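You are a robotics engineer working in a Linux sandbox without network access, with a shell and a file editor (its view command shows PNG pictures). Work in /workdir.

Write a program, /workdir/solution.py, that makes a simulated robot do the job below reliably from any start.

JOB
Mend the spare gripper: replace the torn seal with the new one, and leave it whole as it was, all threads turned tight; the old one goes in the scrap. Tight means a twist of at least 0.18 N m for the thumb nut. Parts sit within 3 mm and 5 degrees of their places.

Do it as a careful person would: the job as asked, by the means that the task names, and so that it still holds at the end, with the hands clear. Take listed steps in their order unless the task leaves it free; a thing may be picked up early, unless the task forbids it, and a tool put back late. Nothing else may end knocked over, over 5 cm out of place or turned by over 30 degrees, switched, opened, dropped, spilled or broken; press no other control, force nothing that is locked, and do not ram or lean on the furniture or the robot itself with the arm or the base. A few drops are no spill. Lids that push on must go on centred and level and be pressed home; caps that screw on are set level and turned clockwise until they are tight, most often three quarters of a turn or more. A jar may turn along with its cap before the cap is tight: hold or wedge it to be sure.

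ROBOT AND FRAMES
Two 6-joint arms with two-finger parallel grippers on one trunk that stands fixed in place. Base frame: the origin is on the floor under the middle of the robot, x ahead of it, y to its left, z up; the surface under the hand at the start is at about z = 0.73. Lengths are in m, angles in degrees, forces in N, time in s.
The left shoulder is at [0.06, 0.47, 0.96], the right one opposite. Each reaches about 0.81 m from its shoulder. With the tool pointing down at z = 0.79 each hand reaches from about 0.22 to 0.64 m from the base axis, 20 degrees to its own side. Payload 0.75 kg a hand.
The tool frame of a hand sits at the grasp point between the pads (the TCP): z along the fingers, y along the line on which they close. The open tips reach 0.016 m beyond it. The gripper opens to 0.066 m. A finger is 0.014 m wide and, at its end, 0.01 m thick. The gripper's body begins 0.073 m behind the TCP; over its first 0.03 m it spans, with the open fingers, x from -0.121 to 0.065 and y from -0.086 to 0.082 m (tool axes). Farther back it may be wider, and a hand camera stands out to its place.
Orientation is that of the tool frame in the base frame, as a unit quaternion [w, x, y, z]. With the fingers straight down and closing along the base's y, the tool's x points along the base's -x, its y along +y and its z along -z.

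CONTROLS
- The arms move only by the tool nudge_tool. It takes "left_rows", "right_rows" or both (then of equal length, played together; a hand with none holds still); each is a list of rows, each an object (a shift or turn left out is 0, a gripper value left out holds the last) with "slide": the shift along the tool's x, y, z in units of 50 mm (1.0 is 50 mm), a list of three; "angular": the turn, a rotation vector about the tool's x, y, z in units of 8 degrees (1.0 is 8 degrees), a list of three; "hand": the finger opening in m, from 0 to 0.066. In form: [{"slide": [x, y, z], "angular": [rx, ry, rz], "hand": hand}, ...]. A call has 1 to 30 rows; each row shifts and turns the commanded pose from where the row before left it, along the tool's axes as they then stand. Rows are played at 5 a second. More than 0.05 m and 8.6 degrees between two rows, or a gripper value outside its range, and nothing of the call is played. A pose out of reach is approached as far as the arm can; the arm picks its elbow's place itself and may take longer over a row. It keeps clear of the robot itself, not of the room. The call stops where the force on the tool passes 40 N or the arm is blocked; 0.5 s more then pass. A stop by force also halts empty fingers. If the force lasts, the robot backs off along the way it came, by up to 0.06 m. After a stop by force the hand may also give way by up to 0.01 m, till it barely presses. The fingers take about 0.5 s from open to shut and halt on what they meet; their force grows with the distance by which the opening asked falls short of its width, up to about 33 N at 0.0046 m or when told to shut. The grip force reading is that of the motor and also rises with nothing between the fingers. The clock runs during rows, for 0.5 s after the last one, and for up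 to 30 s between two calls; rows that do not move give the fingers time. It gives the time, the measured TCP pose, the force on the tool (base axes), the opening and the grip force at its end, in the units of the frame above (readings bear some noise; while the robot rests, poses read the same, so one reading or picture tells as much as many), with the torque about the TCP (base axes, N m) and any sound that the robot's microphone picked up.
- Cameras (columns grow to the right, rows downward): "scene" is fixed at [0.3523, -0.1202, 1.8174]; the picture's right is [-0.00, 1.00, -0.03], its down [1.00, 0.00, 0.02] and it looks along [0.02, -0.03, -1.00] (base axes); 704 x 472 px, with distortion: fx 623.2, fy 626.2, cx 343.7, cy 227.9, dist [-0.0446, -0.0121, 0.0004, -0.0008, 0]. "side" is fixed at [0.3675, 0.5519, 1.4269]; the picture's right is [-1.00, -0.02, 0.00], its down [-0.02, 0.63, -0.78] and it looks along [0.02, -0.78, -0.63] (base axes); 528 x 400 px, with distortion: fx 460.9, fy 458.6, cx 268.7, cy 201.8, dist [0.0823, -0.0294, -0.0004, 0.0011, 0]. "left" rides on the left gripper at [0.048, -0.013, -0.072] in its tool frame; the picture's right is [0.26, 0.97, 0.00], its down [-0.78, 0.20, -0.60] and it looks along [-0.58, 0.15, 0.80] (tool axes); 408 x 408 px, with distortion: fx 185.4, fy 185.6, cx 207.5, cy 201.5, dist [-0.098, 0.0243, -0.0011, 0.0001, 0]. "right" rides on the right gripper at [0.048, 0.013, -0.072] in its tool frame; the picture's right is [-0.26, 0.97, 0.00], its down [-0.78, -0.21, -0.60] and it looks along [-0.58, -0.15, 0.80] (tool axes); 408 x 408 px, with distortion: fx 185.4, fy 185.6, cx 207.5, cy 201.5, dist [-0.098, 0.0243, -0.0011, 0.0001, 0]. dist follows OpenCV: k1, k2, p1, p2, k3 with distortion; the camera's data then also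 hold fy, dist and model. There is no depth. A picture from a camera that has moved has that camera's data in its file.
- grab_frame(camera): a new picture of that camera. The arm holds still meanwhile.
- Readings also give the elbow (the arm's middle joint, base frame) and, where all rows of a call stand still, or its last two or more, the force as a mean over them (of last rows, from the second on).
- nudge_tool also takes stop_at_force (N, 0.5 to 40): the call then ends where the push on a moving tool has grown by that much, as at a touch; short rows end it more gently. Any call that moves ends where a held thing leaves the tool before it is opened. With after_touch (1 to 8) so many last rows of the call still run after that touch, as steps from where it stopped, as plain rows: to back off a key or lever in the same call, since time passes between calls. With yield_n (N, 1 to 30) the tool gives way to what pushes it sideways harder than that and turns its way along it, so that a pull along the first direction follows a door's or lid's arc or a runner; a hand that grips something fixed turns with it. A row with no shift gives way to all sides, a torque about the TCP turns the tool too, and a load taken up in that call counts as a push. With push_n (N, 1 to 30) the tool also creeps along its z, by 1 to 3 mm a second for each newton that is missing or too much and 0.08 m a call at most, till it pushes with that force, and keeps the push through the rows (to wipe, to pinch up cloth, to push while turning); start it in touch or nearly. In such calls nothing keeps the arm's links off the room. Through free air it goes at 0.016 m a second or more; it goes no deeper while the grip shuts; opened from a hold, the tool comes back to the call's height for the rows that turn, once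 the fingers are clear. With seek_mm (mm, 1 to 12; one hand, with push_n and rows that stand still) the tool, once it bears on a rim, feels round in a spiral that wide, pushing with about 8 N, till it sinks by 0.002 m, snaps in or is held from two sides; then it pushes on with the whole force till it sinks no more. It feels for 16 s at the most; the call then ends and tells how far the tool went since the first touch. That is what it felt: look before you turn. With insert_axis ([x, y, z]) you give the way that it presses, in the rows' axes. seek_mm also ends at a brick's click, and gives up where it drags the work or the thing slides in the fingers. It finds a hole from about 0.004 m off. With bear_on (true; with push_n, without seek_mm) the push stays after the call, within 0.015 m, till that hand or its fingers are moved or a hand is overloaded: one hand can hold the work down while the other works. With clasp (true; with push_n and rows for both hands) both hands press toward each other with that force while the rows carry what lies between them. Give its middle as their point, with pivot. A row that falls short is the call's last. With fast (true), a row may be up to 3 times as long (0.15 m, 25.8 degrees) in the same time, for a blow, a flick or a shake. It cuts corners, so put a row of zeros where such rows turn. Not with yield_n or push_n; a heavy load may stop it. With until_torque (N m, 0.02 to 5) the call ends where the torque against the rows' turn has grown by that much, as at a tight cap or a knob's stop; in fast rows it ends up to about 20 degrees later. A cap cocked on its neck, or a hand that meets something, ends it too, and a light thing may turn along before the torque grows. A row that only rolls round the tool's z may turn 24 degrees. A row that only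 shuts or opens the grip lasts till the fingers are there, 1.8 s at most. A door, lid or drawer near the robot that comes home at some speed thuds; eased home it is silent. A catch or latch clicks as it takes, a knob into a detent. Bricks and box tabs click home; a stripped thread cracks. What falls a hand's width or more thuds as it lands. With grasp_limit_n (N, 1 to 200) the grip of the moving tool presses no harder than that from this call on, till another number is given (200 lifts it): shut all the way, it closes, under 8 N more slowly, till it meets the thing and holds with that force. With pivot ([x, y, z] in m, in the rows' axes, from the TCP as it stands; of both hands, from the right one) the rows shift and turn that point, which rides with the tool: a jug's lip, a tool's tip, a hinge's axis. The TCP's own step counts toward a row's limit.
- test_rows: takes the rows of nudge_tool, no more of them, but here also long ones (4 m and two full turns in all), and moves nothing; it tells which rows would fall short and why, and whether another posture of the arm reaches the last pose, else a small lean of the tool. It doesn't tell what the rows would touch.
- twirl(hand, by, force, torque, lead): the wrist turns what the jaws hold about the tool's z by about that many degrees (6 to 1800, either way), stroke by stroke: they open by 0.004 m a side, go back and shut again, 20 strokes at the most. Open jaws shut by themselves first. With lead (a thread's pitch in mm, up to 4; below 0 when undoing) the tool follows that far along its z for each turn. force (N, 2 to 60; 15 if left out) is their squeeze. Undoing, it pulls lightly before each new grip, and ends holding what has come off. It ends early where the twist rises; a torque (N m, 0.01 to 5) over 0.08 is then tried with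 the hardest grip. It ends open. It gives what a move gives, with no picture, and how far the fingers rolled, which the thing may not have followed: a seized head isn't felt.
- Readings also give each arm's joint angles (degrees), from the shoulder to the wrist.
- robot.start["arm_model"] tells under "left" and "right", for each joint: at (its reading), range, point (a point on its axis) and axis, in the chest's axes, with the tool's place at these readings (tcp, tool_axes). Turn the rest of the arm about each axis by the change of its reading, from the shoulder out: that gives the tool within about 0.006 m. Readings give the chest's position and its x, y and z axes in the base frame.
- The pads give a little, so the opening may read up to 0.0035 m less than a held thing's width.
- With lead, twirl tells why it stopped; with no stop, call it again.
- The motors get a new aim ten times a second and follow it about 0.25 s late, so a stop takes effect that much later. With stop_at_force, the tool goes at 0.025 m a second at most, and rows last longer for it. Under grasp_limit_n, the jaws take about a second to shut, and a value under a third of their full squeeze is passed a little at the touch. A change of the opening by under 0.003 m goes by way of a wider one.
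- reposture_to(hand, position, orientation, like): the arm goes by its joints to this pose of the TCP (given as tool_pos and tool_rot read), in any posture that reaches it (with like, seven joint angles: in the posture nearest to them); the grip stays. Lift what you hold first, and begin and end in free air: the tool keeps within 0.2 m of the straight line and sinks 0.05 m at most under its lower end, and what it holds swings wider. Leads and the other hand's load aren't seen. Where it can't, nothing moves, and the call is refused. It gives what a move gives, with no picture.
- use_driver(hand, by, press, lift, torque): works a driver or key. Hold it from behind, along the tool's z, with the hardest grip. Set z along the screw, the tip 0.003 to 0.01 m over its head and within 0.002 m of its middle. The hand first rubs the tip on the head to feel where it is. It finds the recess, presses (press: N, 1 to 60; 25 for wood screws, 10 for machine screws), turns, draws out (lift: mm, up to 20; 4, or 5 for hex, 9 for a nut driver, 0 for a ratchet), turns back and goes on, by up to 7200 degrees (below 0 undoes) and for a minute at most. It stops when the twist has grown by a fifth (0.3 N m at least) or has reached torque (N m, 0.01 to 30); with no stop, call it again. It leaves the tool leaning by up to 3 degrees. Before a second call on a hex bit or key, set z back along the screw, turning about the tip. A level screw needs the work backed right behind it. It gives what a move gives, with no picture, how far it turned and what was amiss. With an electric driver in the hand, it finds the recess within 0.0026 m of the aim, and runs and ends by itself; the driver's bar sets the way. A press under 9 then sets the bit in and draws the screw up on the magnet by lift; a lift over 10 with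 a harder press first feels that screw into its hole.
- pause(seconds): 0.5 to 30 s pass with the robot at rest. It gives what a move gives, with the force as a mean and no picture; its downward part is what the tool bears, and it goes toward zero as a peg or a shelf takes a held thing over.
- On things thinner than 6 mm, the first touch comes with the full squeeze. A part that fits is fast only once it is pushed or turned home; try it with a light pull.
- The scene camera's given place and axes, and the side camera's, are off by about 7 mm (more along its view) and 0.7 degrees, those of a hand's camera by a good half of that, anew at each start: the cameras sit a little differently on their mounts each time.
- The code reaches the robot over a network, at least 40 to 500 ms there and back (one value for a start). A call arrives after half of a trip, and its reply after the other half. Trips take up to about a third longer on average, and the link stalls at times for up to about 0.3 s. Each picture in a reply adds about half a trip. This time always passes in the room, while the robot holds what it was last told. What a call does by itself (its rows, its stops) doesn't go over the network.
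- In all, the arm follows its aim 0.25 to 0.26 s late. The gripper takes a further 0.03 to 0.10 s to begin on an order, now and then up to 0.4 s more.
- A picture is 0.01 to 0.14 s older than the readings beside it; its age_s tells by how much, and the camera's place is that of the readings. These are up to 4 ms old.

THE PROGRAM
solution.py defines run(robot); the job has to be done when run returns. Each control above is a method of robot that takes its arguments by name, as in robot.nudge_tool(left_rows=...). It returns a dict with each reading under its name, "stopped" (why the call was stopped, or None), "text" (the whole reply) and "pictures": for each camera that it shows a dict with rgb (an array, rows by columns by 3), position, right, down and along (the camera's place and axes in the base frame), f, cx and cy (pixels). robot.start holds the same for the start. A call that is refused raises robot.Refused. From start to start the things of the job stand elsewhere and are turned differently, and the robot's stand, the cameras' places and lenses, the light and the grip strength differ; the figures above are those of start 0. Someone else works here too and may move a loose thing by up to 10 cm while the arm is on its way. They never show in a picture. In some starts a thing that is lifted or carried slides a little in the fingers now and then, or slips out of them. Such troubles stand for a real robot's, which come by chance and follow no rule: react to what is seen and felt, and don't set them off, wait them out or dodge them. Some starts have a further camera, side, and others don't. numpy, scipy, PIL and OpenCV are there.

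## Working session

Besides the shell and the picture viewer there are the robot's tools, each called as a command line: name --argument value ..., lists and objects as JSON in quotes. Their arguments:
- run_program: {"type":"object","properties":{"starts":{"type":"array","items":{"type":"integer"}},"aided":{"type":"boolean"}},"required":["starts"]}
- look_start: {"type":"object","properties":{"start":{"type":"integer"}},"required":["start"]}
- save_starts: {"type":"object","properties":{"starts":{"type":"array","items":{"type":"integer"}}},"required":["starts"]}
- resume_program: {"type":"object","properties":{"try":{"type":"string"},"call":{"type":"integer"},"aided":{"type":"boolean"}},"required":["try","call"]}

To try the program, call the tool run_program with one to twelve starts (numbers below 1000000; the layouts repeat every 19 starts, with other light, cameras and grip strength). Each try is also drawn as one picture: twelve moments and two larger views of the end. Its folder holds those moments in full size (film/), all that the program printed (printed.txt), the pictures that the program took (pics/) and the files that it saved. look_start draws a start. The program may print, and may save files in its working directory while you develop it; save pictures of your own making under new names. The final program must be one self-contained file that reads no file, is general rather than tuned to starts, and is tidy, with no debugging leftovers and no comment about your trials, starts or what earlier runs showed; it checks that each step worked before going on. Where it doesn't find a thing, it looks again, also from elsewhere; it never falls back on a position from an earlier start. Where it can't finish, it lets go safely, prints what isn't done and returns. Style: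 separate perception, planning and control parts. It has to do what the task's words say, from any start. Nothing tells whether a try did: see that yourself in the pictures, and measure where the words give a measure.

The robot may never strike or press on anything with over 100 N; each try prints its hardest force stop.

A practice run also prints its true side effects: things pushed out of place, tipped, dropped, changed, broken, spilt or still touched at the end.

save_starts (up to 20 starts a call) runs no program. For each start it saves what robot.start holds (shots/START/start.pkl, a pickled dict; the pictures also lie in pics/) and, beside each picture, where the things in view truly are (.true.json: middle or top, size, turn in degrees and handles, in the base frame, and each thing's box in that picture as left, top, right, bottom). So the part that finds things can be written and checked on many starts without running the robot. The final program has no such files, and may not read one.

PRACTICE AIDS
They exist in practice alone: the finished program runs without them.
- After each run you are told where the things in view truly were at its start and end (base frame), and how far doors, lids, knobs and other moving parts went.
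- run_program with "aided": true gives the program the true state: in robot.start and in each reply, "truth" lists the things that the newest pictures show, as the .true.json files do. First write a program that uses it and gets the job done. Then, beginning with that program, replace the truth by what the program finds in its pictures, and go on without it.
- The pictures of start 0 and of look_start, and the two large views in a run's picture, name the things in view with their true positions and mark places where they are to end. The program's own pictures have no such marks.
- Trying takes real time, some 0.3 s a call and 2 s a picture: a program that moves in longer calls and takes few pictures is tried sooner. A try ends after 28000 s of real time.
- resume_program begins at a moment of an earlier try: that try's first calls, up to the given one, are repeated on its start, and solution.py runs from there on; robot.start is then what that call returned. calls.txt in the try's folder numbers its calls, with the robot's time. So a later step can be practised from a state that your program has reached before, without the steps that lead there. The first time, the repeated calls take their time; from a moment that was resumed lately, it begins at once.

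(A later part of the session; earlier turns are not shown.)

run_program --starts '[0,1,2,3,5,8,10,11,12,15,17,18]' --aided true

```text
start 0: the program ran to its end; ended at 45 s after 16 calls; force stops 0; side effects: none; picture: runs/015_start0/film.png
truly, at the start (base frame, m): seal middle [0.376, 0.017, 0.749], turned -83.0 degrees; cover plate middle [0.414, -0.13, 0.856], turned -90.0 degrees; thumb nut middle [0.414, -0.067, 0.869], turned -90.0 degrees; gripper finger middle [0.414, -0.107, 0.901], turned -90.0 degrees; thumb nut middle [0.414, -0.193, 0.869], turned -90.0 degrees; gripper finger middle [0.414, -0.153, 0.901], turned 90.0 degrees; torn seal middle [0.414, -0.13, 0.847], turned -90.0 degrees; scrap top [0.504, -0.4, 0.733], turned -90.0 degrees; seal block middle [0.376, 0.017, 0.737], turned -83.0 degrees
truly, at the end (base frame, m): seal middle [0.376, 0.017, 0.749], turned -83.0 degrees; cover plate middle [0.414, -0.13, 0.856], turned -90.0 degrees; thumb nut middle [0.414, -0.067, 0.869], turned -90.0 degrees; gripper finger middle [0.414, -0.107, 0.901], turned -90.0 degrees; thumb nut middle [0.414, -0.193, 0.869], turned -90.0 degrees; gripper finger middle [0.414, -0.153, 0.901], turned 90.0 degrees; torn seal middle [0.414, -0.13, 0.847], turned -90.0 degrees; scrap top [0.504, -0.4, 0.733], turned -90.0 degrees; seal block middle [0.376, 0.017, 0.737], turned -83.0 degrees; scrap tray middle [0.504, -0.4, 0.745], turned -90.0 degrees; leaflet middle [0.675, -0.026, 0.863], turned -104.0 degrees
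   6   10   stand p3 right True m0.81/n755 m0.35/n479 m0.33/n730 innov [-284.6 -117.0 -664.7 | -9.2 4.9 95.0] 5.1s
   7   20   went right (389.6 -168.5 279.9 yaw 90 lean 0) miss [ 0.52  2.2  -0.36] F [ 1.5  0.8 -0.5]
   8   20   stand p4 right True m0.82/n618 innov [-4.5 -6.0 1.9 | 0.1 -1.4 0.1] 0.4s
  10   28   went right (388.2 -104.1 281.3 yaw -90 lean 0) miss [-0.84  0.26  0.6 ] F [-3.6 -3.5 -1.7]
  11   28   stand p5 right True m0.87/n615 innov [-3.0 -0.3 -0.7 | 0.6 0.1 0.1] 0.4s
  12   34   went right (298.0 -354.2 321.0 yaw -0 lean 0) miss [-2.02 -1.64  0.97] F [-1.3 -0.7 -2.8]
  13   38   went left (319.7 23.5 297.5 yaw -60 lean 1) miss [-0.17 -1.95 -2.33] F [ 2.  -2.8  1.9]
  14   38   stand p6 left True m0.62/n773 m0.26/n373 m0.20/n609 innov [108.9 -25.0 1.4 | -0.2 9.2 -5.7] 3.8s
  15   44   went left (307.2 1.4 261.7 yaw -37 lean 0) miss [-0.45 -0.64  2.86] F [-0.7  1.4 -0.4]
  16   44   stand p7 left True m0.68/n821 innov [-1.3 0.5 0.8 | 0.0 0.0 0.4] 0.4s
  16   44   search p1 scrap tray () (506.5 -393.1 -6.4 yaw 1 tilt 0) m0.91/n102 m0.92/n102 m0.45/n81 true-bel [-2.53 -6.87  6.42] tilt 0 2.0s
  16   44   search p7 new seal () (369.4 20.6 12.6 yaw 8 tilt 3) m0.76/n333 m0.76/n333 m0.39/n300 true-bel [ 6.39 -3.7   1.39] tilt 0 1.7s
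  16   44 CHECKPOINT 00
  16   44 stand (409.2 -126.8 -1.7 yaw 1 tilt 0) seal (369.4 20.6 12.6 yaw 8 tilt 3) tray (506.5 -393.1 -6.4 yaw 1 tilt 0) [array([ 46.79,  13.98, -74.48]), array([ 43.12, -12.04, -67.59])]
  16   44 END 7 pictures

start 1: the program ran to its end; ended at 49 s after 16 calls; force stops 0; side effects: none; picture: runs/015_start1/film.png
truly, at the start (base frame, m): seal middle [0.413, 0.12, 0.749], turned -93.0 degrees; cover plate middle [0.414, -0.13, 0.856], turned -90.0 degrees; thumb nut middle [0.414, -0.067, 0.869], turned -90.0 degrees; gripper finger middle [0.414, -0.107, 0.901], turned -90.0 degrees; thumb nut middle [0.414, -0.193, 0.869], turned -90.0 degrees; gripper finger middle [0.414, -0.153, 0.901], turned 90.0 degrees; torn seal middle [0.414, -0.13, 0.847], turned -90.0 degrees; scrap top [0.504, -0.4, 0.733], turned -90.0 degrees; seal block middle [0.413, 0.12, 0.737], turned -93.0 degrees; leaflet middle [0.7, -0.045, 0.863], turned -93.0 degrees; garnish board middle [0.349, 0.445, 0.803], turned 0.0 degrees; scrap tray middle [0.504, -0.4, 0.745], turned -90.0 degrees
truly, at the end (base frame, m): seal middle [0.413, 0.12, 0.749], turned -93.0 degrees; cover plate middle [0.414, -0.13, 0.856], turned -90.0 degrees; thumb nut middle [0.414, -0.067, 0.869], turned -90.0 degrees; gripper finger middle [0.414, -0.107, 0.901], turned -90.0 degrees; thumb nut middle [0.414, -0.193, 0.869], turned -90.0 degrees; gripper finger middle [0.414, -0.153, 0.901], turned 90.0 degrees; torn seal middle [0.414, -0.13, 0.847], turned -90.0 degrees; scrap top [0.504, -0.4, 0.733], turned -90.0 degrees; seal block middle [0.413, 0.12, 0.737], turned -93.0 degrees; scrap tray middle [0.504, -0.4, 0.745], turned -90.0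 degrees; leaflet middle [0.7, -0.045, 0.863], turned -93.0 degrees
   6   11   stand p3 right True m0.86/n749 m0.20/n112 m0.17/n75 innov [-298.8 -143.7 -756.3 | 2.8 -9.4 71.1] 5.3s
   7   22   went right (393.8 -164.5 281.5 yaw 90 lean 1) miss [ 3.69 -0.18  1.76] F [1.8 1.6 1. ]
   8   22   stand p4 right True m0.85/n631 innov [-4.9 -2.9 0.5 | -0.4 -0.3 0.1] 0.5s
  10   31   went right (390.9 -104.4 279.8 yaw -90 lean 0) miss [ 2.1  -0.41  1.24] F [0.4 0.  0.3]
  11   31   stand p5 right True m0.87/n624 innov [-2.5 -0.8 -0.6 | 0.0 -0.5 0.0] 0.4s
  12   36   went right (296.6 -353.9 321.2 yaw -0 lean 1) miss [-3.39 -1.45  1.21] F [-0.7 -0.6 -0.5]
  13   41   went left (319.8 22.3 295.3 yaw -60 lean 0) miss [-1.34 -1.94 -2.85] F [-3.7  6.3 -2.2]
  14   41   stand p6 left True m0.76/n741 m0.17/n459 m0.15/n614 innov [83.9 100.0 -16.0 | -3.2 8.8 -0.6] 3.6s
  15   48   went left (310.0 -2.5 260.1 yaw -37 lean 0) miss [ 0.26 -0.84  1.38] F [-0.3  1.3 -0.8]
  16   48   stand p7 left True m0.82/n810 innov [-1.3 0.4 0.2 | -0.1 0.1 0.2] 0.5s
  16   48   search p1 scrap tray () (501.8 -403.3 -3.1 yaw -1 tilt 0) m0.96/n86 m0.97/n87 m0.96/n86 true-bel [2.25 3.34 3.14] tilt 0 2.0s
  16   48   search p7 new seal () (415.4 119.8 10.1 yaw -3 tilt 3) m0.80/n329 m0.80/n329 m0.36/n328 true-bel [-2.49  0.44  3.89] tilt 0 1.8s
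  16   48 CHECKPOINT 00
  16   48 stand (412.0 -131.7 -1.2 yaw -1 tilt 0) seal (415.4 119.8 10.1 yaw -3 tilt 3) tray (501.8 -403.3 -3.1 yaw -1 tilt 0) [array([ 53.67,   6.19, -73.08]), array([ 47.39, -10.84, -71.49])]
  16   48 END 7 pictures

start 2: the program ran to its end; ended at 49 s after 16 calls; force stops 0; side effects: none; picture: runs/015_start2/film.png
truly, at the start (base frame, m): seal middle [0.375, 0.037, 0.749], turned -87.0 degrees; cover plate middle [0.364, -0.18, 0.856], turned -90.0 degrees; thumb nut middle [0.364, -0.117, 0.869], turned -90.0 degrees; gripper finger middle [0.364, -0.157, 0.901], turned -90.0 degrees; thumb nut middle [0.364, -0.243, 0.869], turned -90.0 degrees; gripper finger middle [0.364, -0.203, 0.901], turned 90.0 degrees; torn seal middle [0.364, -0.18, 0.847], turned -90.0 degrees; scrap top [0.454, -0.45, 0.733], turned -90.0 degrees; seal block middle [0.375, 0.037, 0.737], turned -87.0 degrees; leaflet middle [0.654, -0.135, 0.863], turned -85.0 degrees; scrap tray middle [0.454, -0.45, 0.745], turned -90.0 degrees
truly, at the end (base frame, m): seal middle [0.375, 0.037, 0.749], turned -87.0 degrees; cover plate middle [0.364, -0.18, 0.856], turned -90.0 degrees; thumb nut middle [0.364, -0.117, 0.869], turned -90.0 degrees; gripper finger middle [0.364, -0.157, 0.901], turned -90.0 degrees; thumb nut middle [0.364, -0.243, 0.869], turned -90.0 degrees; gripper finger middle [0.364, -0.203, 0.901], turned 90.0 degrees; torn seal middle [0.364, -0.18, 0.847], turned -90.0 degrees; scrap top [0.454, -0.45, 0.733], turned -90.0 degrees; seal block middle [0.375, 0.037, 0.737], turned -87.0 degrees; scrap tray middle [0.454, -0.45, 0.745], turned -90.0 degrees; leaflet middle [0.654, -0.135, 0.863],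 turned -85.0 degrees
   6   12   stand p3 right True m0.82/n766 m0.82/n766 m0.29/n465 innov [-331.0 414.2 -674.8 | 1.3 9.5 -87.8] 6.0s
   7   23   went right (337.7 -210.4 280.7 yaw 90 lean 0) miss [0.11 1.05 0.52] F [1.7 1.3 0.5]
   8   23   stand p4 right True m0.85/n629 innov [-3.2 0.3 0.0 | -0.2 -0.4 0.0] 0.4s
  10   32   went right (339.5 -150.7 280.4 yaw -90 lean 0) miss [ 0.63  0.99 -0.33] F [1.9 2.3 0.5]
  11   32   stand p5 right True m0.81/n624 innov [-0.6 0.5 -0.1 | 0.2 -0.1 0.1] 0.4s
  12   37   went right (297.8 -352.7 322.4 yaw -0 lean 1) miss [-2.2  -0.27  2.39] F [ 0.8 -0.2 -0.4]
  13   41   went left (271.7 9.0 298.5 yaw -65 lean 0) miss [ 0.17 -0.25 -2.34] F [ 2.8 -5.9  2.6]
  14   41   stand p6 left True m0.64/n714 m0.17/n314 m0.17/n500 innov [83.7 35.2 26.5 | 10.3 5.2 2.3] 3.5s
  15   48   went left (251.5 -15.1 258.6 yaw -43 lean 0) miss [-0.02 -0.06 -0.06] F [ 0.9 -1.2  0.3]
  16   48   stand p7 left True m0.72/n732 innov [-1.1 0.8 0.5 | 0.1 0.1 0.3] 0.4s
  16   48   search p1 scrap tray () (456.1 -440.7 -7.2 yaw 1 tilt 0) m0.86/n100 m0.85/n99 m0.59/n95 true-bel [-2.08 -9.33  7.22] tilt 0 1.5s
  16   48   search p7 new seal () (362.7 42.8 13.5 yaw 4 tilt 3) m0.75/n321 m0.74/n321 m0.27/n332 true-bel [12.   -5.79  0.54] tilt 0 1.7s
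  16   48 CHECKPOINT 00
  16   48 stand (355.0 -175.2 -1.7 yaw 1 tilt 0) seal (362.7 42.8 13.5 yaw 4 tilt 3) tray (456.1 -440.7 -7.2 yaw 1 tilt 0) [array([ 44.37,  10.27, -69.49]), array([ 41.85, -17.11, -70.44])]
  16   48 END 7 pictures

start 3: the program ran to its end; ended at 43 s after 16 calls; force stops 0; side effects: none; picture: runs/015_start3/film.png
truly, at the start (base frame, m): seal middle [0.303, 0.013, 0.749], turned -54.0 degrees; cover plate middle [0.364, -0.18, 0.856], turned -90.0 degrees; thumb nut middle [0.364, -0.117, 0.869], turned -90.0 degrees; gripper finger middle [0.364, -0.157, 0.901], turned -90.0 degrees; thumb nut middle [0.364, -0.243, 0.869], turned -90.0 degrees; gripper finger middle [0.364, -0.203, 0.901], turned 90.0 degrees; torn seal middle [0.364, -0.18, 0.847], turned -90.0 degrees; scrap top [0.454, -0.45, 0.733], turned -90.0 degrees; garnish board middle [0.299, 0.485, 0.803], turned 0.0 degrees; garnish board middle [0.299, 0.44, 0.803], turned 0.0 degrees; garnish board middle [0.299, 0.395, 0.803], turned 0.0 degrees; beaker middle [0.464, 0.495, 0.771], turned 90.0 degrees; beaker middle [0.464, 0.395, 0.771], turned 90.0 degrees; board block middle [0.299, 0.44, 0.743], turned -90.0 degrees; scrap tray middle [0.454, -0.45, 0.745], turned -90.0 degrees; leaflet middle [0.663, 0.74, 0.863], turned -90.0 degrees
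truly, at the end (base frame, m): seal middle [0.303, 0.013, 0.749], turned -54.0 degrees; cover plate middle [0.364, -0.18, 0.856], turned -90.0 degrees; thumb nut middle [0.364, -0.117, 0.869], turned -90.0 degrees; gripper finger middle [0.364, -0.157, 0.901], turned -90.0 degrees; thumb nut middle [0.364, -0.243, 0.869], turned -90.0 degrees; gripper finger middle [0.364, -0.203, 0.901], turned 90.0 degrees; torn seal middle [0.364, -0.18, 0.847], turned -90.0 degrees; scrap top [0.454, -0.45, 0.733], turned -90.0 degrees; seal block middle [0.303, 0.013, 0.737], turned -54.0 degrees; scrap tray middle [0.454, -0.45, 0.745], turned -90.0 degrees; leaflet middle [0.646, -0.166, 0.863], turned -95.0 degrees
   6    9   stand p3 right True m0.77/n739 m0.00/n25 m0.00/n42 innov [-337.0 476.3 -730.0 | 0.0 0.0 -36.0] 5.3s
   7   19   went right (349.5 -212.7 279.8 yaw 90 lean 0) miss [ 2.12 -0.52 -0.75] F [ 0.8  1.  -1.1]
   8   19   stand p4 right True m0.80/n625 innov [-5.5 -1.5 -0.3 | -0.1 0.3 -0.1] 0.4s
  10   27   went right (349.6 -152.4 281.3 yaw -90 lean 0) miss [ 1.   -0.24  1.59] F [-0.2 -0.8 -1.1]
  11   27   stand p5 right True m0.78/n625 innov [-0.4 0.3 -0.5 | -0.1 -0.1 0.1] 0.4s
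  12   32   went right (297.3 -353.2 319.7 yaw -0 lean 1) miss [-2.74 -0.52 -0.32] F [0.7 0.4 0.6]
  13   36   went left (282.1 7.6 289.4 yaw -65 lean 2) miss [  2.92  -0.42 -10.03] F [ 0.1  1.  -0.6]
  14   36   stand p6 left True m0.76/n723 m0.22/n335 m0.21/n453 innov [103.5 95.7 7.0 | 1.4 6.6 -3.0] 3.7s
  15   42   went left (259.5 -17.0 252.8 yaw -42 lean 1) miss [ 0.   -0.74 -6.83] F [ 0.3 -2.   0.7]
  16   42   stand p7 left True m0.79/n764 innov [-1.1 0.5 -0.2 | 0.0 0.0 0.1] 0.4s
  16   42   search p1 scrap tray () (458.5 -445.4 -6.4 yaw -0 tilt 0) m0.84/n89 m0.58/n85 m0.47/n99 true-bel [-4.46 -4.63  6.42] tilt 0 2.0s
  16   42   search p7 new seal () (304.1 18.0 13.1 yaw 35 tilt 0) m0.89/n337 m0.42/n313 m0.42/n315 true-bel [-1.06 -4.98  0.91] tilt 0 1.8s
  16   42 CHECKPOINT 00
  16   42 stand (364.7 -177.0 -0.3 yaw -0 tilt 0) seal (304.1 18.0 13.1 yaw 35 tilt 0) tray (458.5 -445.4 -6.4 yaw -0 tilt 0) [array([ 43.64,  10.69, -67.92]), array([ 49.95, -10.82, -70.72])]
  16   42 END 7 pictures

start 5: the program ran to its end; ended at 43 s after 15 calls; force stops 0; side effects: none; picture: runs/015_start5/film.png
truly, at the start (base frame, m): seal middle [0.558, 0.114, 0.749], turned -92.0 degrees; cover plate middle [0.414, -0.13, 0.856], turned -90.0 degrees; thumb nut middle [0.414, -0.067, 0.869], turned -90.0 degrees; gripper finger middle [0.414, -0.107, 0.901], turned -90.0 degrees; thumb nut middle [0.414, -0.193, 0.869], turned -90.0 degrees; gripper finger middle [0.414, -0.153, 0.901], turned 90.0 degrees; torn seal middle [0.414, -0.13, 0.847], turned -90.0 degrees; scrap top [0.504, -0.4, 0.733], turned -90.0 degrees; seal block middle [0.558, 0.114, 0.737], turned -92.0 degrees
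truly, at the end (base frame, m): seal middle [0.558, 0.114, 0.749], turned -92.0 degrees; cover plate middle [0.414, -0.13, 0.856], turned -90.0 degrees; thumb nut middle [0.414, -0.067, 0.869], turned -90.0 degrees; gripper finger middle [0.414, -0.107, 0.901], turned -90.0 degrees; thumb nut middle [0.414, -0.193, 0.869], turned -90.0 degrees; gripper finger middle [0.414, -0.153, 0.901], turned 90.0 degrees; torn seal middle [0.414, -0.13, 0.847], turned -90.0 degrees; scrap top [0.504, -0.4, 0.733], turned -90.0 degrees; seal block middle [0.558, 0.114, 0.737], turned -92.0 degrees; scrap tray middle [0.504, -0.4, 0.745], turned -90.0 degrees
   6   10   stand p3 right True m0.83/n758 m0.01/n45 m0.18/n328 innov [-329.9 435.2 -767.5 | -3.2 -5.6 -52.2] 5.2s
   7   20   went right (395.7 -154.4 279.6 yaw 90 lean 0) miss [ 1.94  3.12 -0.86] F [1.5 0.1 0.3]
   8   20   stand p4 right True m0.80/n647 innov [-4.4 3.0 0.5 | 0.0 -0.3 0.1] 0.4s
   9   28   went right (396.7 -104.8 278.7 yaw -90 lean 0) miss [-0.71  0.9  -0.47] F [-1.9 -2.8 -1.6]
  10   28   stand p5 right True m0.76/n648 innov [-1.7 -1.1 -0.8 | -0.2 -0.4 0.0] 0.3s
  11   32   went right (296.8 -352.8 321.2 yaw 0 lean 1) miss [-3.25 -0.19  1.22] F [ 0.5 -0.4  1.6]
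  12   37   went left (328.3 18.4 295.3 yaw -59 lean 0) miss [-0.59 -2.03 -3.89] F [ 3.9 -5.8  1.2]
  13   37   stand p6 left True m0.61/n750 m0.22/n577 m0.20/n411 innov [100.6 8.2 10.3 | 0.9 4.4 -9.1] 3.8s
  14   43   went left (309.4 5.2 254.1 yaw -37 lean 1) miss [-0.57  0.35 -4.42] F [-1.6  3.3 -3. ]
  15   43   stand p7 left True m0.69/n786 innov [-1.1 0.2 0.2 | 0.0 -0.0 0.4] 0.4s
  15   43   search p1 scrap tray () (507.9 -390.5 -6.2 yaw 1 tilt 0) m0.91/n100 m0.91/n100 m0.91/n100 true-bel [-3.92 -9.46  6.21] tilt 0 2.0s
  15   43   search p7 new seal () None m0.72/n67 m0.71/n67 m0.24/n148  1.5s
  15   43   search p6 new seal () (552.6 123.0 11.4 yaw -0 tilt 2) m0.76/n276 m0.76/n276 m0.52/n196 true-bel [ 5.27 -8.87  2.65] tilt 0 1.8s
  15   43 CHECKPOINT 00
  15   43 stand (412.3 -124.1 -1.9 yaw 1 tilt 0) seal (552.6 123.0 11.4 yaw -0 tilt 2) tray (507.9 -390.5 -6.2 yaw 1 tilt 0) [array([ 47.97,  11.17, -71.91]), array([ 49.5 , -10.89, -78.69])]
  15   43 END 7 pictures

start 8: the program ran to its end; ended at 47 s after 16 calls; force stops 0; side effects: none; picture: runs/015_start8/film.png
truly, at the start (base frame, m): seal middle [0.448, 0.038, 0.749], turned -63.0 degrees; cover plate middle [0.414, -0.13, 0.856], turned -90.0 degrees; thumb nut middle [0.414, -0.067, 0.869], turned -90.0 degrees; gripper finger middle [0.414, -0.107, 0.901], turned -90.0 degrees; thumb nut middle [0.414, -0.193, 0.869], turned -90.0 degrees; gripper finger middle [0.414, -0.153, 0.901], turned 90.0 degrees; torn seal middle [0.414, -0.13, 0.847], turned -90.0 degrees; scrap top [0.389, -0.281, 0.733], turned -21.0 degrees; scrap tray middle [0.389, -0.281, 0.745], turned -21.0 degrees; seal block middle [0.448, 0.038, 0.737], turned -63.0 degrees
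truly, at the end (base frame, m): seal middle [0.448, 0.038, 0.749], turned -63.0 degrees; cover plate middle [0.414, -0.13, 0.856], turned -90.0 degrees; thumb nut middle [0.414, -0.067, 0.869], turned -90.0 degrees; gripper finger middle [0.414, -0.107, 0.901], turned -90.0 degrees; thumb nut middle [0.414, -0.193, 0.869], turned -90.0 degrees; gripper finger middle [0.414, -0.153, 0.901], turned 90.0 degrees; torn seal middle [0.414, -0.13, 0.847], turned -90.0 degrees; scrap top [0.389, -0.281, 0.733], turned -21.0 degrees; seal block middle [0.448, 0.038, 0.737], turned -63.0 degrees; scrap tray middle [0.389, -0.281, 0.745], turned -21.0 degrees; leaflet middle [0.673, -0.024, 0.863], turned -95.0 degrees
   6   11   stand p3 right True m0.80/n697 m0.33/n649 m0.33/n303 innov [-414.3 97.4 -727.2 | 0.4 -4.4 21.2] 5.2s
   7   22   went right (388.0 -162.3 279.7 yaw 90 lean 0) miss [ 0.81 -0.96  0.44] F [-0.7 -0.7  0.2]
   8   22   stand p4 right True m0.82/n626 innov [-4.0 -2.0 1.7 | -0.3 -0.7 0.3] 0.4s
  10   30   went right (387.3 -101.7 278.8 yaw -90 lean 0) miss [ 0.66 -0.21  0.42] F [0.1 1.3 1.3]
  11   30   stand p5 right True m0.88/n602 innov [-2.5 0.7 -0.9 | 0.2 -0.2 -0.0] 0.4s
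  12   35   went right (297.3 -354.4 321.3 yaw -0 lean 0) miss [-2.68 -1.86  1.27] F [-2.  -1.5 -1. ]
  13   40   went left (317.1 25.6 293.5 yaw -60 lean 1) miss [-1.65 -0.28 -3.62] F [-3.4  7.2 -4.2]
  14   40   stand p6 left True m0.72/n750 m0.15/n229 m0.13/n260 innov [111.9 -4.0 -23.4 | -4.1 3.7 -1.4] 3.4s
  15   47   went left (307.8 -0.4 257.6 yaw -37 lean 0) miss [0.34 0.09 0.41] F [-4.   7.5 -3.6]
  16   47   stand p7 left True m0.79/n817 innov [-1.4 -0.3 0.2 | -0.1 0.1 0.3] 0.4s
  16   47   search p1 scrap tray () (385.1 -276.6 -6.5 yaw 69 tilt 0) m0.97/n113 m0.54/n121 m0.53/n98 true-bel [ 3.93 -4.38  6.52] tilt 0 1.5s
  16   47   search p7 new seal () (443.7 38.9 10.4 yaw 26 tilt 2) m0.75/n286 m0.37/n294 m0.32/n247 true-bel [ 4.19 -1.08  3.64] tilt 0 1.7s
  16   47 CHECKPOINT 00
  16   47 stand (409.1 -130.2 -2.4 yaw -0 tilt 0) seal (443.7 38.9 10.4 yaw 26 tilt 2) tray (385.1 -276.6 -6.5 yaw 69 tilt 0) [array([ 46.15,  16.33, -79.1 ]), array([ 45.48, -11.54, -67.46])]
  16   47 END 7 pictures

start 10: the program ran to its end; ended at 46 s after 16 calls; force stops 0; side effects: none; picture: runs/015_start10/film.png
truly, at the start (base frame, m): seal middle [0.369, 0.078, 0.749], turned -100.0 degrees; cover plate middle [0.364, -0.13, 0.856], turned -90.0 degrees; thumb nut middle [0.364, -0.067, 0.869], turned -90.0 degrees; gripper finger middle [0.364, -0.107, 0.901], turned -90.0 degrees; thumb nut middle [0.364, -0.193, 0.869], turned -90.0 degrees; gripper finger middle [0.364, -0.153, 0.901], turned 90.0 degrees; torn seal middle [0.364, -0.13, 0.847], turned -90.0 degrees; scrap top [0.454, -0.4, 0.733], turned -90.0 degrees; seal block middle [0.369, 0.078, 0.737], turned -100.0 degrees; scrap tray middle [0.454, -0.4, 0.745], turned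 -90.0 degrees; leaflet middle [0.638, -0.074, 0.863], turned -87.0 degrees
truly, at the end (base frame, m): seal middle [0.369, 0.078, 0.749], turned -100.0 degrees; cover plate middle [0.364, -0.13, 0.856], turned -90.0 degrees; thumb nut middle [0.364, -0.067, 0.869], turned -90.0 degrees; gripper finger middle [0.364, -0.107, 0.901], turned -90.0 degrees; thumb nut middle [0.364, -0.193, 0.869], turned -90.0 degrees; gripper finger middle [0.364, -0.153, 0.901], turned 90.0 degrees; torn seal middle [0.364, -0.13, 0.847], turned -90.0 degrees; scrap top [0.454, -0.4, 0.733], turned -90.0 degrees; seal block middle [0.369, 0.078, 0.737], turned -100.0 degrees; scrap tray middle [0.454, -0.4, 0.745], turned -90.0 degrees; leaflet middle [0.638, -0.074, 0.863], turned -87.0 degrees
   6   10   stand p3 right True m0.81/n798 m0.28/n699 m0.17/n120 innov [-318.3 -75.1 -738.5 | 4.5 -0.3 67.5] 6.0s
   7   21   went right (344.5 -161.5 278.7 yaw 90 lean 1) miss [ 0.94 -1.77 -1.63] F [-0.4 -1.  -0.2]
   8   21   stand p4 right True m0.83/n625 innov [-3.0 -0.8 0.9 | -0.2 0.3 -0.1] 0.4s
  10   29   went right (342.2 -101.6 276.5 yaw -90 lean 1) miss [-0.47 -0.39 -1.51] F [-0.3 -1.2 -0.8]
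  11   29   stand p5 right True m0.80/n615 innov [0.1 -0.6 0.2 | -0.2 -0.5 0.1] 0.4s
  12   34   went right (297.7 -353.9 322.7 yaw 0 lean 1) miss [-2.26 -1.51  2.68] F [1.3 1.1 1.3]
  13   39   went left (296.0 2.5 297.7 yaw -63 lean 0) miss [ 0.89 -0.7  -0.53] F [ 2.5 -4.9  2.1]
  14   39   stand p6 left True m0.72/n778 m0.28/n450 m0.32/n314 innov [79.7 -1.4 -16.3 | -1.3 2.0 -2.5] 3.6s
  15   46   went left (277.5 -24.9 258.1 yaw -19 lean 0) miss [-0.86 -0.83 -0.42] F [ 2.8 -5.9  1.6]
  16   46   stand p7 left True m0.84/n494 innov [0.9 -0.4 -0.1 | 0.0 0.2 0.1] 0.3s
  16   46   search p1 scrap tray () (456.3 -400.1 -5.6 yaw -1 tilt 0) m0.85/n104 m0.85/n104 m0.85/n104 true-bel [-2.28  0.09  5.62] tilt 0 1.9s
  16   46   search p7 new seal () (370.0 80.4 8.3 yaw -10 tilt 2) m0.79/n297 m0.79/n297 m0.35/n277 true-bel [-1.03 -2.23  5.67] tilt 0 1.8s
  16   46 CHECKPOINT 00
  16   46 stand (362.5 -128.9 -1.6 yaw -0 tilt 0) seal (370.0 80.4 8.3 yaw -10 tilt 2) tray (456.3 -400.1 -5.6 yaw -1 tilt 0) [array([ 49.34,  13.05, -70.55]), array([ 53.35, -11.18, -81.53])]
  16   46 END 7 pictures

start 11: the program ran to its end; ended at 48 s after 16 calls; force stops 0; side effects: none; picture: runs/015_start11/film.png
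truly, at the start (base frame, m): seal middle [0.324, 0.02, 0.749], turned -110.0 degrees; cover plate middle [0.364, -0.13, 0.856], turned -90.0 degrees; thumb nut middle [0.364, -0.067, 0.869], turned -90.0 degrees; gripper finger middle [0.364, -0.107, 0.901], turned -90.0 degrees; thumb nut middle [0.364, -0.193, 0.869], turned -90.0 degrees; gripper finger middle [0.364, -0.153, 0.901], turned 90.0 degrees; torn seal middle [0.364, -0.13, 0.847], turned -90.0 degrees; scrap top [0.454, -0.4, 0.733], turned -90.0 degrees; seal block middle [0.324, 0.02, 0.737], turned -110.0 degrees; scrap tray middle [0.454, -0.4, 0.745], turned -90.0 degrees; leaflet middle [0.636, -0.017, 0.863], turned -83.0 degrees
truly, at the end (base frame, m): seal middle [0.324, 0.02, 0.749], turned -110.0 degrees; cover plate middle [0.364, -0.13, 0.856], turned -90.0 degrees; thumb nut middle [0.364, -0.067, 0.869], turned -90.0 degrees; gripper finger middle [0.364, -0.107, 0.901], turned -90.0 degrees; thumb nut middle [0.364, -0.193, 0.869], turned -90.0 degrees; gripper finger middle [0.364, -0.153, 0.901], turned 90.0 degrees; torn seal middle [0.364, -0.13, 0.847], turned -90.0 degrees; scrap top [0.454, -0.4, 0.733], turned -90.0 degrees; seal block middle [0.324, 0.02, 0.737], turned -110.0 degrees; scrap tray middle [0.454, -0.4, 0.745], turned -90.0 degrees; leaflet middle [0.636, -0.017, 0.863], turned -83.0 degrees
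   6   11   stand p3 right True m0.80/n801 m0.39/n450 m0.21/n663 innov [-314.3 -75.7 -709.8 | -5.5 -3.4 68.1] 6.2s
   7   22   went right (353.2 -162.0 281.9 yaw 90 lean 0) miss [ 0.64  0.37 -0.83] F [-0.9 -0.7 -1. ]
   8   22   stand p4 right True m0.81/n626 innov [-0.5 -0.6 0.5 | 0.1 -0.1 -0.0] 0.3s
  10   30   went right (352.4 -101.3 281.4 yaw -90 lean 0) miss [-0.22  0.6  -0.78] F [2.5 3.5 1.5]
  11   30   stand p5 right True m0.78/n617 innov [-2.7 0.6 -0.6 | -0.3 -0.0 0.1] 0.4s
  12   36   went right (298.5 -353.1 320.5 yaw -0 lean 1) miss [-1.52 -0.64  0.48] F [1.  1.6 1.4]
  13   40   went left (291.5 28.1 301.5 yaw -62 lean 0) miss [ 0.48 -0.16  0.62] F [ 2.2 -2.9  1.9]
  14   40   stand p6 left True m0.72/n736 m0.34/n202 m0.26/n703 innov [68.1 -45.1 -4.9 | 0.8 4.6 2.3] 3.8s
  15   48   went left (286.0 -23.1 259.6 yaw -18 lean 0) miss [ 0.6  -0.22 -0.21] F [ 2.  -4.3  2.5]
  16   48   stand p7 left True m0.81/n443 innov [1.5 -0.7 -0.1 | -0.1 0.3 0.1] 0.3s
  16   48   search p1 scrap tray () (464.6 -395.3 -7.4 yaw -0 tilt 0) m0.85/n103 m0.85/n102 m0.49/n111 true-bel [-10.62  -4.69   7.37] tilt 0 2.0s
  16   48   search p7 new seal () (329.1 22.8 11.7 yaw -19 tilt 0) m0.83/n331 m0.83/n331 m0.40/n307 true-bel [-5.06 -2.8   2.31] tilt 0 1.8s
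  16   48 CHECKPOINT 00
  16   48 stand (369.9 -127.0 -0.4 yaw 0 tilt 0) seal (329.1 22.8 11.7 yaw -19 tilt 0) tray (464.6 -395.3 -7.4 yaw -0 tilt 0) [array([ 48.45,  12.17, -72.88]), array([ 53.76, -12.9 , -75.04])]
  16   48 END 7 pictures

start 12: the program ran to its end; ended at 48 s after 16 calls; force stops 0; side effects: none; picture: runs/015_start12/film.png
truly, at the start (base frame, m): seal middle [0.354, 0.119, 0.749], turned -78.0 degrees; cover plate middle [0.364, -0.13, 0.856], turned -90.0 degrees; thumb nut middle [0.364, -0.067, 0.869], turned -90.0 degrees; gripper finger middle [0.364, -0.107, 0.901], turned -90.0 degrees; thumb nut middle [0.364, -0.193, 0.869], turned -90.0 degrees; gripper finger middle [0.364, -0.153, 0.901], turned 90.0 degrees; torn seal middle [0.364, -0.13, 0.847], turned -90.0 degrees; scrap top [0.454, -0.4, 0.733], turned -90.0 degrees; scrap tray middle [0.454, -0.4, 0.745], turned -90.0 degrees; seal block middle [0.354, 0.119, 0.737], turned -78.0 degrees; leaflet middle [0.645, -0.199, 0.863], turned -87.0 degrees
truly, at the end (base frame, m): seal middle [0.354, 0.119, 0.749], turned -78.0 degrees; cover plate middle [0.364, -0.13, 0.856], turned -90.0 degrees; thumb nut middle [0.364, -0.067, 0.869], turned -90.0 degrees; gripper finger middle [0.364, -0.107, 0.901], turned -90.0 degrees; thumb nut middle [0.364, -0.193, 0.869], turned -90.0 degrees; gripper finger middle [0.364, -0.153, 0.901], turned 90.0 degrees; torn seal middle [0.364, -0.13, 0.847], turned -90.0 degrees; scrap top [0.454, -0.4, 0.733], turned -90.0 degrees; seal block middle [0.354, 0.119, 0.737], turned -78.0 degrees; scrap tray middle [0.454, -0.4, 0.745], turned -90.0 degrees; leaflet middle [0.645, -0.199, 0.863], turned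 -87.0 degrees
   6   11   stand p3 right True m0.76/n796 m0.57/n739 m0.31/n629 innov [-315.4 89.1 -664.0 | 4.9 0.7 3.8] 6.3s
   7   22   went right (343.1 -161.7 278.3 yaw 90 lean 0) miss [ 0.81 -0.1  -1.06] F [ 1.3  1.6 -0.4]
   8   22   stand p4 right True m0.82/n621 innov [-1.6 -1.4 0.6 | -0.2 -0.1 -0.1] 0.3s
  10   30   went right (340.8 -102.0 276.7 yaw -90 lean 1) miss [-1.08 -0.86 -0.66] F [-3.3 -3.9 -1.5]
  11   30   stand p5 right True m0.80/n646 innov [1.3 0.5 0.5 | 0.1 -0.1 0.1] 0.4s
  12   36   went right (298.6 -352.8 322.1 yaw -0 lean 1) miss [-1.38 -0.3   2.09] F [0.9 0.9 1.1]
  13   40   went left (293.4 -0.4 294.4 yaw -63 lean 0) miss [-0.27 -2.43 -3.63] F [-0.6  1.  -1.3]
  14   40   stand p6 left True m0.73/n780 m0.23/n609 m0.21/n364 innov [48.2 68.1 -19.5 | -4.0 2.1 -13.1] 3.8s
  15   48   went left (277.6 -27.5 257.5 yaw -19 lean 0) miss [ 0.97 -1.39 -0.42] F [-2.7  7.5 -2.1]
  16   48   stand p7 left True m0.80/n520 innov [0.7 -0.2 -0.2 | -0.1 0.3 0.1] 0.3s
  16   48   search p1 scrap tray () (453.6 -399.6 -5.8 yaw -1 tilt 0) m0.86/n103 m0.86/n103 m0.86/n103 true-bel [ 0.43 -0.37  5.83] tilt 0 1.7s
  16   48   search p7 new seal () (352.9 119.6 9.6 yaw 13 tilt 2) m0.78/n323 m0.78/n323 m0.35/n318 true-bel [ 0.94 -0.48  4.42] tilt 0 1.7s
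  16   48 CHECKPOINT 00
  16   48 stand (360.6 -131.2 -2.1 yaw -0 tilt 0) seal (352.9 119.6 9.6 yaw 13 tilt 2) tray (453.6 -399.6 -5.8 yaw -1 tilt 0) [array([ 48.71,  11.45, -72.93]), array([ 50.47, -11.42, -68.43])]
  16   48 END 7 pictures

start 15: the program ran to its end; ended at 48 s after 16 calls; force stops 0; side effects: none; picture: runs/015_start15/film.png
truly, at the start (base frame, m): seal middle [0.373, 0.084, 0.749], turned -66.0 degrees; cover plate middle [0.414, -0.13, 0.856], turned -90.0 degrees; thumb nut middle [0.414, -0.067, 0.869], turned -90.0 degrees; gripper finger middle [0.414, -0.107, 0.901], turned -90.0 degrees; thumb nut middle [0.414, -0.193, 0.869], turned -90.0 degrees; gripper finger middle [0.414, -0.153, 0.901], turned 90.0 degrees; torn seal middle [0.414, -0.13, 0.847], turned -90.0 degrees; scrap top [0.504, -0.4, 0.733], turned -90.0 degrees; seal block middle [0.373, 0.084, 0.737], turned -66.0 degrees; scrap tray middle [0.504, -0.4, 0.745], turned -90.0 degrees; leaflet middle [0.682, -0.028, 0.863], turned -92.0 degrees; garnish board middle [0.349, 0.445, 0.803], turned 0.0 degrees
truly, at the end (base frame, m): seal middle [0.373, 0.084, 0.749], turned -66.0 degrees; cover plate middle [0.414, -0.13, 0.856], turned -90.0 degrees; thumb nut middle [0.414, -0.067, 0.869], turned -90.0 degrees; gripper finger middle [0.414, -0.107, 0.901], turned -90.0 degrees; thumb nut middle [0.414, -0.193, 0.869], turned -90.0 degrees; gripper finger middle [0.414, -0.153, 0.901], turned 90.0 degrees; torn seal middle [0.414, -0.13, 0.847], turned -90.0 degrees; scrap top [0.504, -0.4, 0.733], turned -90.0 degrees; seal block middle [0.373, 0.084, 0.737], turned -66.0 degrees; scrap tray middle [0.504, -0.4, 0.745],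 turned -90.0 degrees; leaflet middle [0.682, -0.028, 0.863], turned -92.0 degrees
   6   12   stand p3 right True m0.85/n744 m0.37/n454 m0.26/n416 innov [-303.9 23.2 -734.9 | -7.5 -1.2 83.0] 5.2s
   7   22   went right (394.9 -159.4 279.7 yaw 90 lean 1) miss [ 2.98 -0.76 -0.37] F [3.5 3.2 1. ]
   8   22   stand p4 right True m0.84/n629 innov [-3.2 -0.4 0.7 | -0.1 -0.7 0.1] 0.4s
  10   31   went right (394.6 -98.9 279.4 yaw -90 lean 0) miss [1.5  0.17 0.15] F [3.9 5.4 2.7]
  11   31   stand p5 right True m0.87/n609 innov [-1.3 1.2 -0.5 | 0.4 -0.1 0.0] 0.4s
  12   36   went right (296.1 -354.2 319.9 yaw -0 lean 1) miss [-3.87 -1.62 -0.05] F [ 0.1  0.4 -0.2]
  13   40   went left (323.5 26.4 299.4 yaw -59 lean 1) miss [0.74 0.36 1.14] F [-3.5  5.4 -3.9]
  14   40   stand p6 left True m0.77/n721 m0.00/n67 m0.19/n338 innov [150.8 71.6 -1.7 | 0.0 -0.0 -12.0] 3.4s
  15   47   went left (311.6 2.7 261.5 yaw -37 lean 0) miss [0.47 1.52 2.83] F [-4.4  8.5 -3.6]
  16   47   stand p7 left True m0.80/n758 innov [-0.6 -0.0 0.2 | -0.1 0.2 0.1] 0.4s
  16   47   search p1 scrap tray () (507.6 -395.3 -5.7 yaw -0 tilt 0) m0.97/n99 m0.96/n99 m0.97/n99 true-bel [-3.64 -4.66  5.67] tilt 0 2.2s
  16   47   search p7 new seal () (370.5 86.4 12.7 yaw 24 tilt 3) m0.81/n332 m0.39/n325 m0.39/n313 true-bel [ 2.29 -2.39  1.3 ] tilt 0 1.9s
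  16   47 CHECKPOINT 00
  16   47 stand (413.6 -128.3 -1.4 yaw 1 tilt 0) seal (370.5 86.4 12.7 yaw 24 tilt 3) tray (507.6 -395.3 -5.7 yaw -0 tilt 0) [array([ 50.96,  15.1 , -74.8 ]), array([ 54.15, -11.41, -75.99])]
  16   47 END 7 pictures

start 17: the program ran to its end; ended at 48 s after 16 calls; force stops 0; side effects: none; picture: runs/015_start17/film.png
truly, at the start (base frame, m): seal middle [0.479, 0.078, 0.749], turned -113.0 degrees; cover plate middle [0.414, -0.13, 0.856], turned -90.0 degrees; thumb nut middle [0.414, -0.067, 0.869], turned -90.0 degrees; gripper finger middle [0.414, -0.107, 0.901], turned -90.0 degrees; thumb nut middle [0.414, -0.193, 0.869], turned -90.0 degrees; gripper finger middle [0.414, -0.153, 0.901], turned 90.0 degrees; torn seal middle [0.414, -0.13, 0.847], turned -90.0 degrees; scrap top [0.363, -0.274, 0.733], turned 144.0 degrees; seal block middle [0.479, 0.078, 0.737], turned -113.0 degrees; scrap tray middle [0.363, -0.274, 0.745], turned 144.0 degrees; leaflet middle [0.687, -0.105, 0.863], turned -81.0 degrees
truly, at the end (base frame, m): seal middle [0.479, 0.078, 0.749], turned -113.0 degrees; cover plate middle [0.414, -0.13, 0.856], turned -90.0 degrees; thumb nut middle [0.414, -0.067, 0.869], turned -90.0 degrees; gripper finger middle [0.414, -0.107, 0.901], turned -90.0 degrees; thumb nut middle [0.414, -0.193, 0.869], turned -90.0 degrees; gripper finger middle [0.414, -0.153, 0.901], turned 90.0 degrees; torn seal middle [0.414, -0.13, 0.847], turned -90.0 degrees; scrap top [0.363, -0.274, 0.733], turned 144.0 degrees; seal block middle [0.479, 0.078, 0.737], turned -113.0 degrees; scrap tray middle [0.363, -0.274, 0.745], turned 144.0 degrees; leaflet middle [0.687, -0.105,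 0.863], turned -81.0 degrees
   6   12   stand p3 right True m0.74/n681 m0.35/n140 m0.25/n304 innov [-234.5 -69.6 -730.2 | 2.8 3.6 80.9] 5.1s
   7   22   went right (384.1 -158.5 277.5 yaw 90 lean 0) miss [ 0.61 -1.26 -0.52] F [-2.9 -3.3 -1.7]
   8   22   stand p4 right True m0.77/n620 innov [-5.4 -1.5 2.3 | -0.1 -0.7 0.2] 0.5s
  10   31   went right (386.0 -98.8 276.5 yaw -90 lean 0) miss [1.77 0.57 0.85] F [2.6 3.1 2. ]
  11   31   stand p5 right True m0.82/n610 innov [-1.3 0.0 -0.9 | 0.5 0.0 0.1] 0.3s
  12   36   went right (298.3 -352.9 322.4 yaw 0 lean 1) miss [-1.69 -0.4   2.45] F [ 1.8 -0.4  0. ]
  13   41   went left (314.8 27.2 295.5 yaw -60 lean 0) miss [-1.33 -0.66  0.65] F [ 0.7 -1.1  1. ]
  14   41   stand p6 left True m0.69/n763 m0.27/n686 m0.28/n384 innov [17.0 36.9 -22.0 | -8.0 -8.4 2.3] 3.5s
  15   48   went left (308.0 -0.4 258.3 yaw -37 lean 0) miss [-0.39  0.45  3.95] F [-5.   8.  -2.7]
  16   48   stand p7 left True m0.70/n797 innov [-0.7 -0.3 0.1 | 0.1 0.1 0.3] 0.4s
  16   48   search p1 scrap tray () (359.9 -269.0 -8.3 yaw 53 tilt 0) m0.98/n125 m0.98/n125 m0.98/n125 true-bel [ 3.13 -5.04  8.31] tilt 0 1.8s
  16   48   search p7 new seal () (479.7 78.1 6.5 yaw -24 tilt 0) m0.90/n163 m0.90/n163 m0.40/n168 true-bel [-0.7  -0.14  7.54] tilt 0 1.4s
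  16   48 CHECKPOINT 00
  16   48 stand (409.7 -129.6 -6.0 yaw -1 tilt 0) seal (479.7 78.1 6.5 yaw -24 tilt 0) tray (359.9 -269.0 -8.3 yaw 53 tilt 0) [array([ 54.98,  15.07, -77.44]), array([ 44.32, -12.24, -75.83])]
  16   48 END 7 pictures

start 18: the program ran to its end; ended at 44 s after 16 calls; force stops 0; side effects: none; picture: runs/015_start18/film.png
truly, at the start (base frame, m): seal middle [0.415, 0.107, 0.749], turned -129.0 degrees; cover plate middle [0.364, -0.18, 0.856], turned -90.0 degrees; thumb nut middle [0.364, -0.117, 0.869], turned -90.0 degrees; gripper finger middle [0.364, -0.157, 0.901], turned -90.0 degrees; thumb nut middle [0.364, -0.243, 0.869], turned -90.0 degrees; gripper finger middle [0.364, -0.203, 0.901], turned 90.0 degrees; torn seal middle [0.364, -0.18, 0.847], turned -90.0 degrees; scrap top [0.454, -0.45, 0.733], turned -90.0 degrees; garnish board middle [0.299, 0.485, 0.803], turned 0.0 degrees; garnish board middle [0.299, 0.44, 0.803], turned 0.0 degrees; garnish board middle [0.299, 0.395, 0.803], turned 0.0 degrees; beaker middle [0.464, 0.495, 0.771], turned 90.0 degrees; beaker middle [0.464, 0.395, 0.771], turned 90.0 degrees; board block middle [0.299, 0.44, 0.743], turned -90.0 degrees; scrap tray middle [0.454, -0.45, 0.745], turned -90.0 degrees; leaflet middle [0.663, 0.74, 0.863], turned -90.0 degrees
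truly, at the end (base frame, m): seal middle [0.415, 0.107, 0.749], turned -129.0 degrees; cover plate middle [0.364, -0.18, 0.856], turned -90.0 degrees; thumb nut middle [0.364, -0.117, 0.869], turned -90.0 degrees; gripper finger middle [0.364, -0.157, 0.901], turned -90.0 degrees; thumb nut middle [0.364, -0.243, 0.869], turned -90.0 degrees; gripper finger middle [0.364, -0.203, 0.901], turned 90.0 degrees; torn seal middle [0.364, -0.18, 0.847], turned -90.0 degrees; scrap top [0.454, -0.45, 0.733], turned -90.0 degrees; seal block middle [0.415, 0.107, 0.737], turned -129.0 degrees; scrap tray middle [0.454, -0.45, 0.745], turned -90.0 degrees; leaflet middle [0.672, -0.092, 0.863], turned -89.0 degrees; garnish board middle [0.299, 0.395, 0.803], turned 0.0 degrees
   6    9   stand p3 right True m0.75/n750 m0.36/n784 m0.19/n542 innov [-364.9 151.6 -725.8 | 7.4 0.1 -0.9] 5.7s
   7   20   went right (350.4 -212.2 279.7 yaw 90 lean 0) miss [ 1.59 -1.17 -1.34] F [ 0.4  0.4 -1. ]
   8   20   stand p4 right True m0.80/n628 innov [0.1 -1.0 0.6 | -0.2 -0.3 0.0] 0.4s
  10   28   went right (353.0 -149.4 279.8 yaw -90 lean 0) miss [ 2.46 -0.08  0.19] F [ 0.7  0.9 -0.4]
  11   28   stand p5 right True m0.86/n611 innov [0.6 0.4 -0.9 | 0.1 -0.0 -0.0] 0.3s
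  12   33   went right (299.7 -351.8 321.9 yaw -0 lean 1) miss [-0.29  0.7   1.93] F [1.  1.7 1.3]
  13   38   went left (282.1 11.6 289.9 yaw -64 lean 2) miss [ 1.7   0.69 -9.95] F [ 1.1 -1.  -0.1]
  14   38   stand p6 left True m0.75/n702 m0.25/n309 m0.28/n331 innov [77.1 17.1 27.4 | 11.2 2.2 1.4] 3.6s
  15   44   went left (265.0 -13.3 247.1 yaw -42 lean 2) miss [  1.89   1.76 -11.14] F [ 0.2 -1.3 -0.7]
  16   44   stand p7 left True m0.82/n694 innov [-0.4 0.1 -0.1 | -0.1 0.1 0.1] 0.4s
  16   44   search p1 scrap tray () (470.3 -443.2 -9.2 yaw 2 tilt 0) m0.86/n91 m0.86/n91 m0.85/n91 true-bel [-16.28  -6.79   9.23] tilt 0 2.1s
  16   44   search p7 new seal () (414.2 116.0 8.1 yaw -37 tilt 0) m0.84/n295 m0.84/n294 m0.84/n295 true-bel [ 0.83 -9.03  5.86] tilt 0 1.9s
  16   44 CHECKPOINT 00
  16   44 stand (369.5 -175.8 -1.8 yaw 2 tilt 0) seal (414.2 116.0 8.1 yaw -37 tilt 0) tray (470.3 -443.2 -9.2 yaw 2 tilt 0) [array([ 47.4 ,  14.76, -71.62]), array([ 53.26, -14.22, -77.78])]
  16   44 END 7 pictures
```

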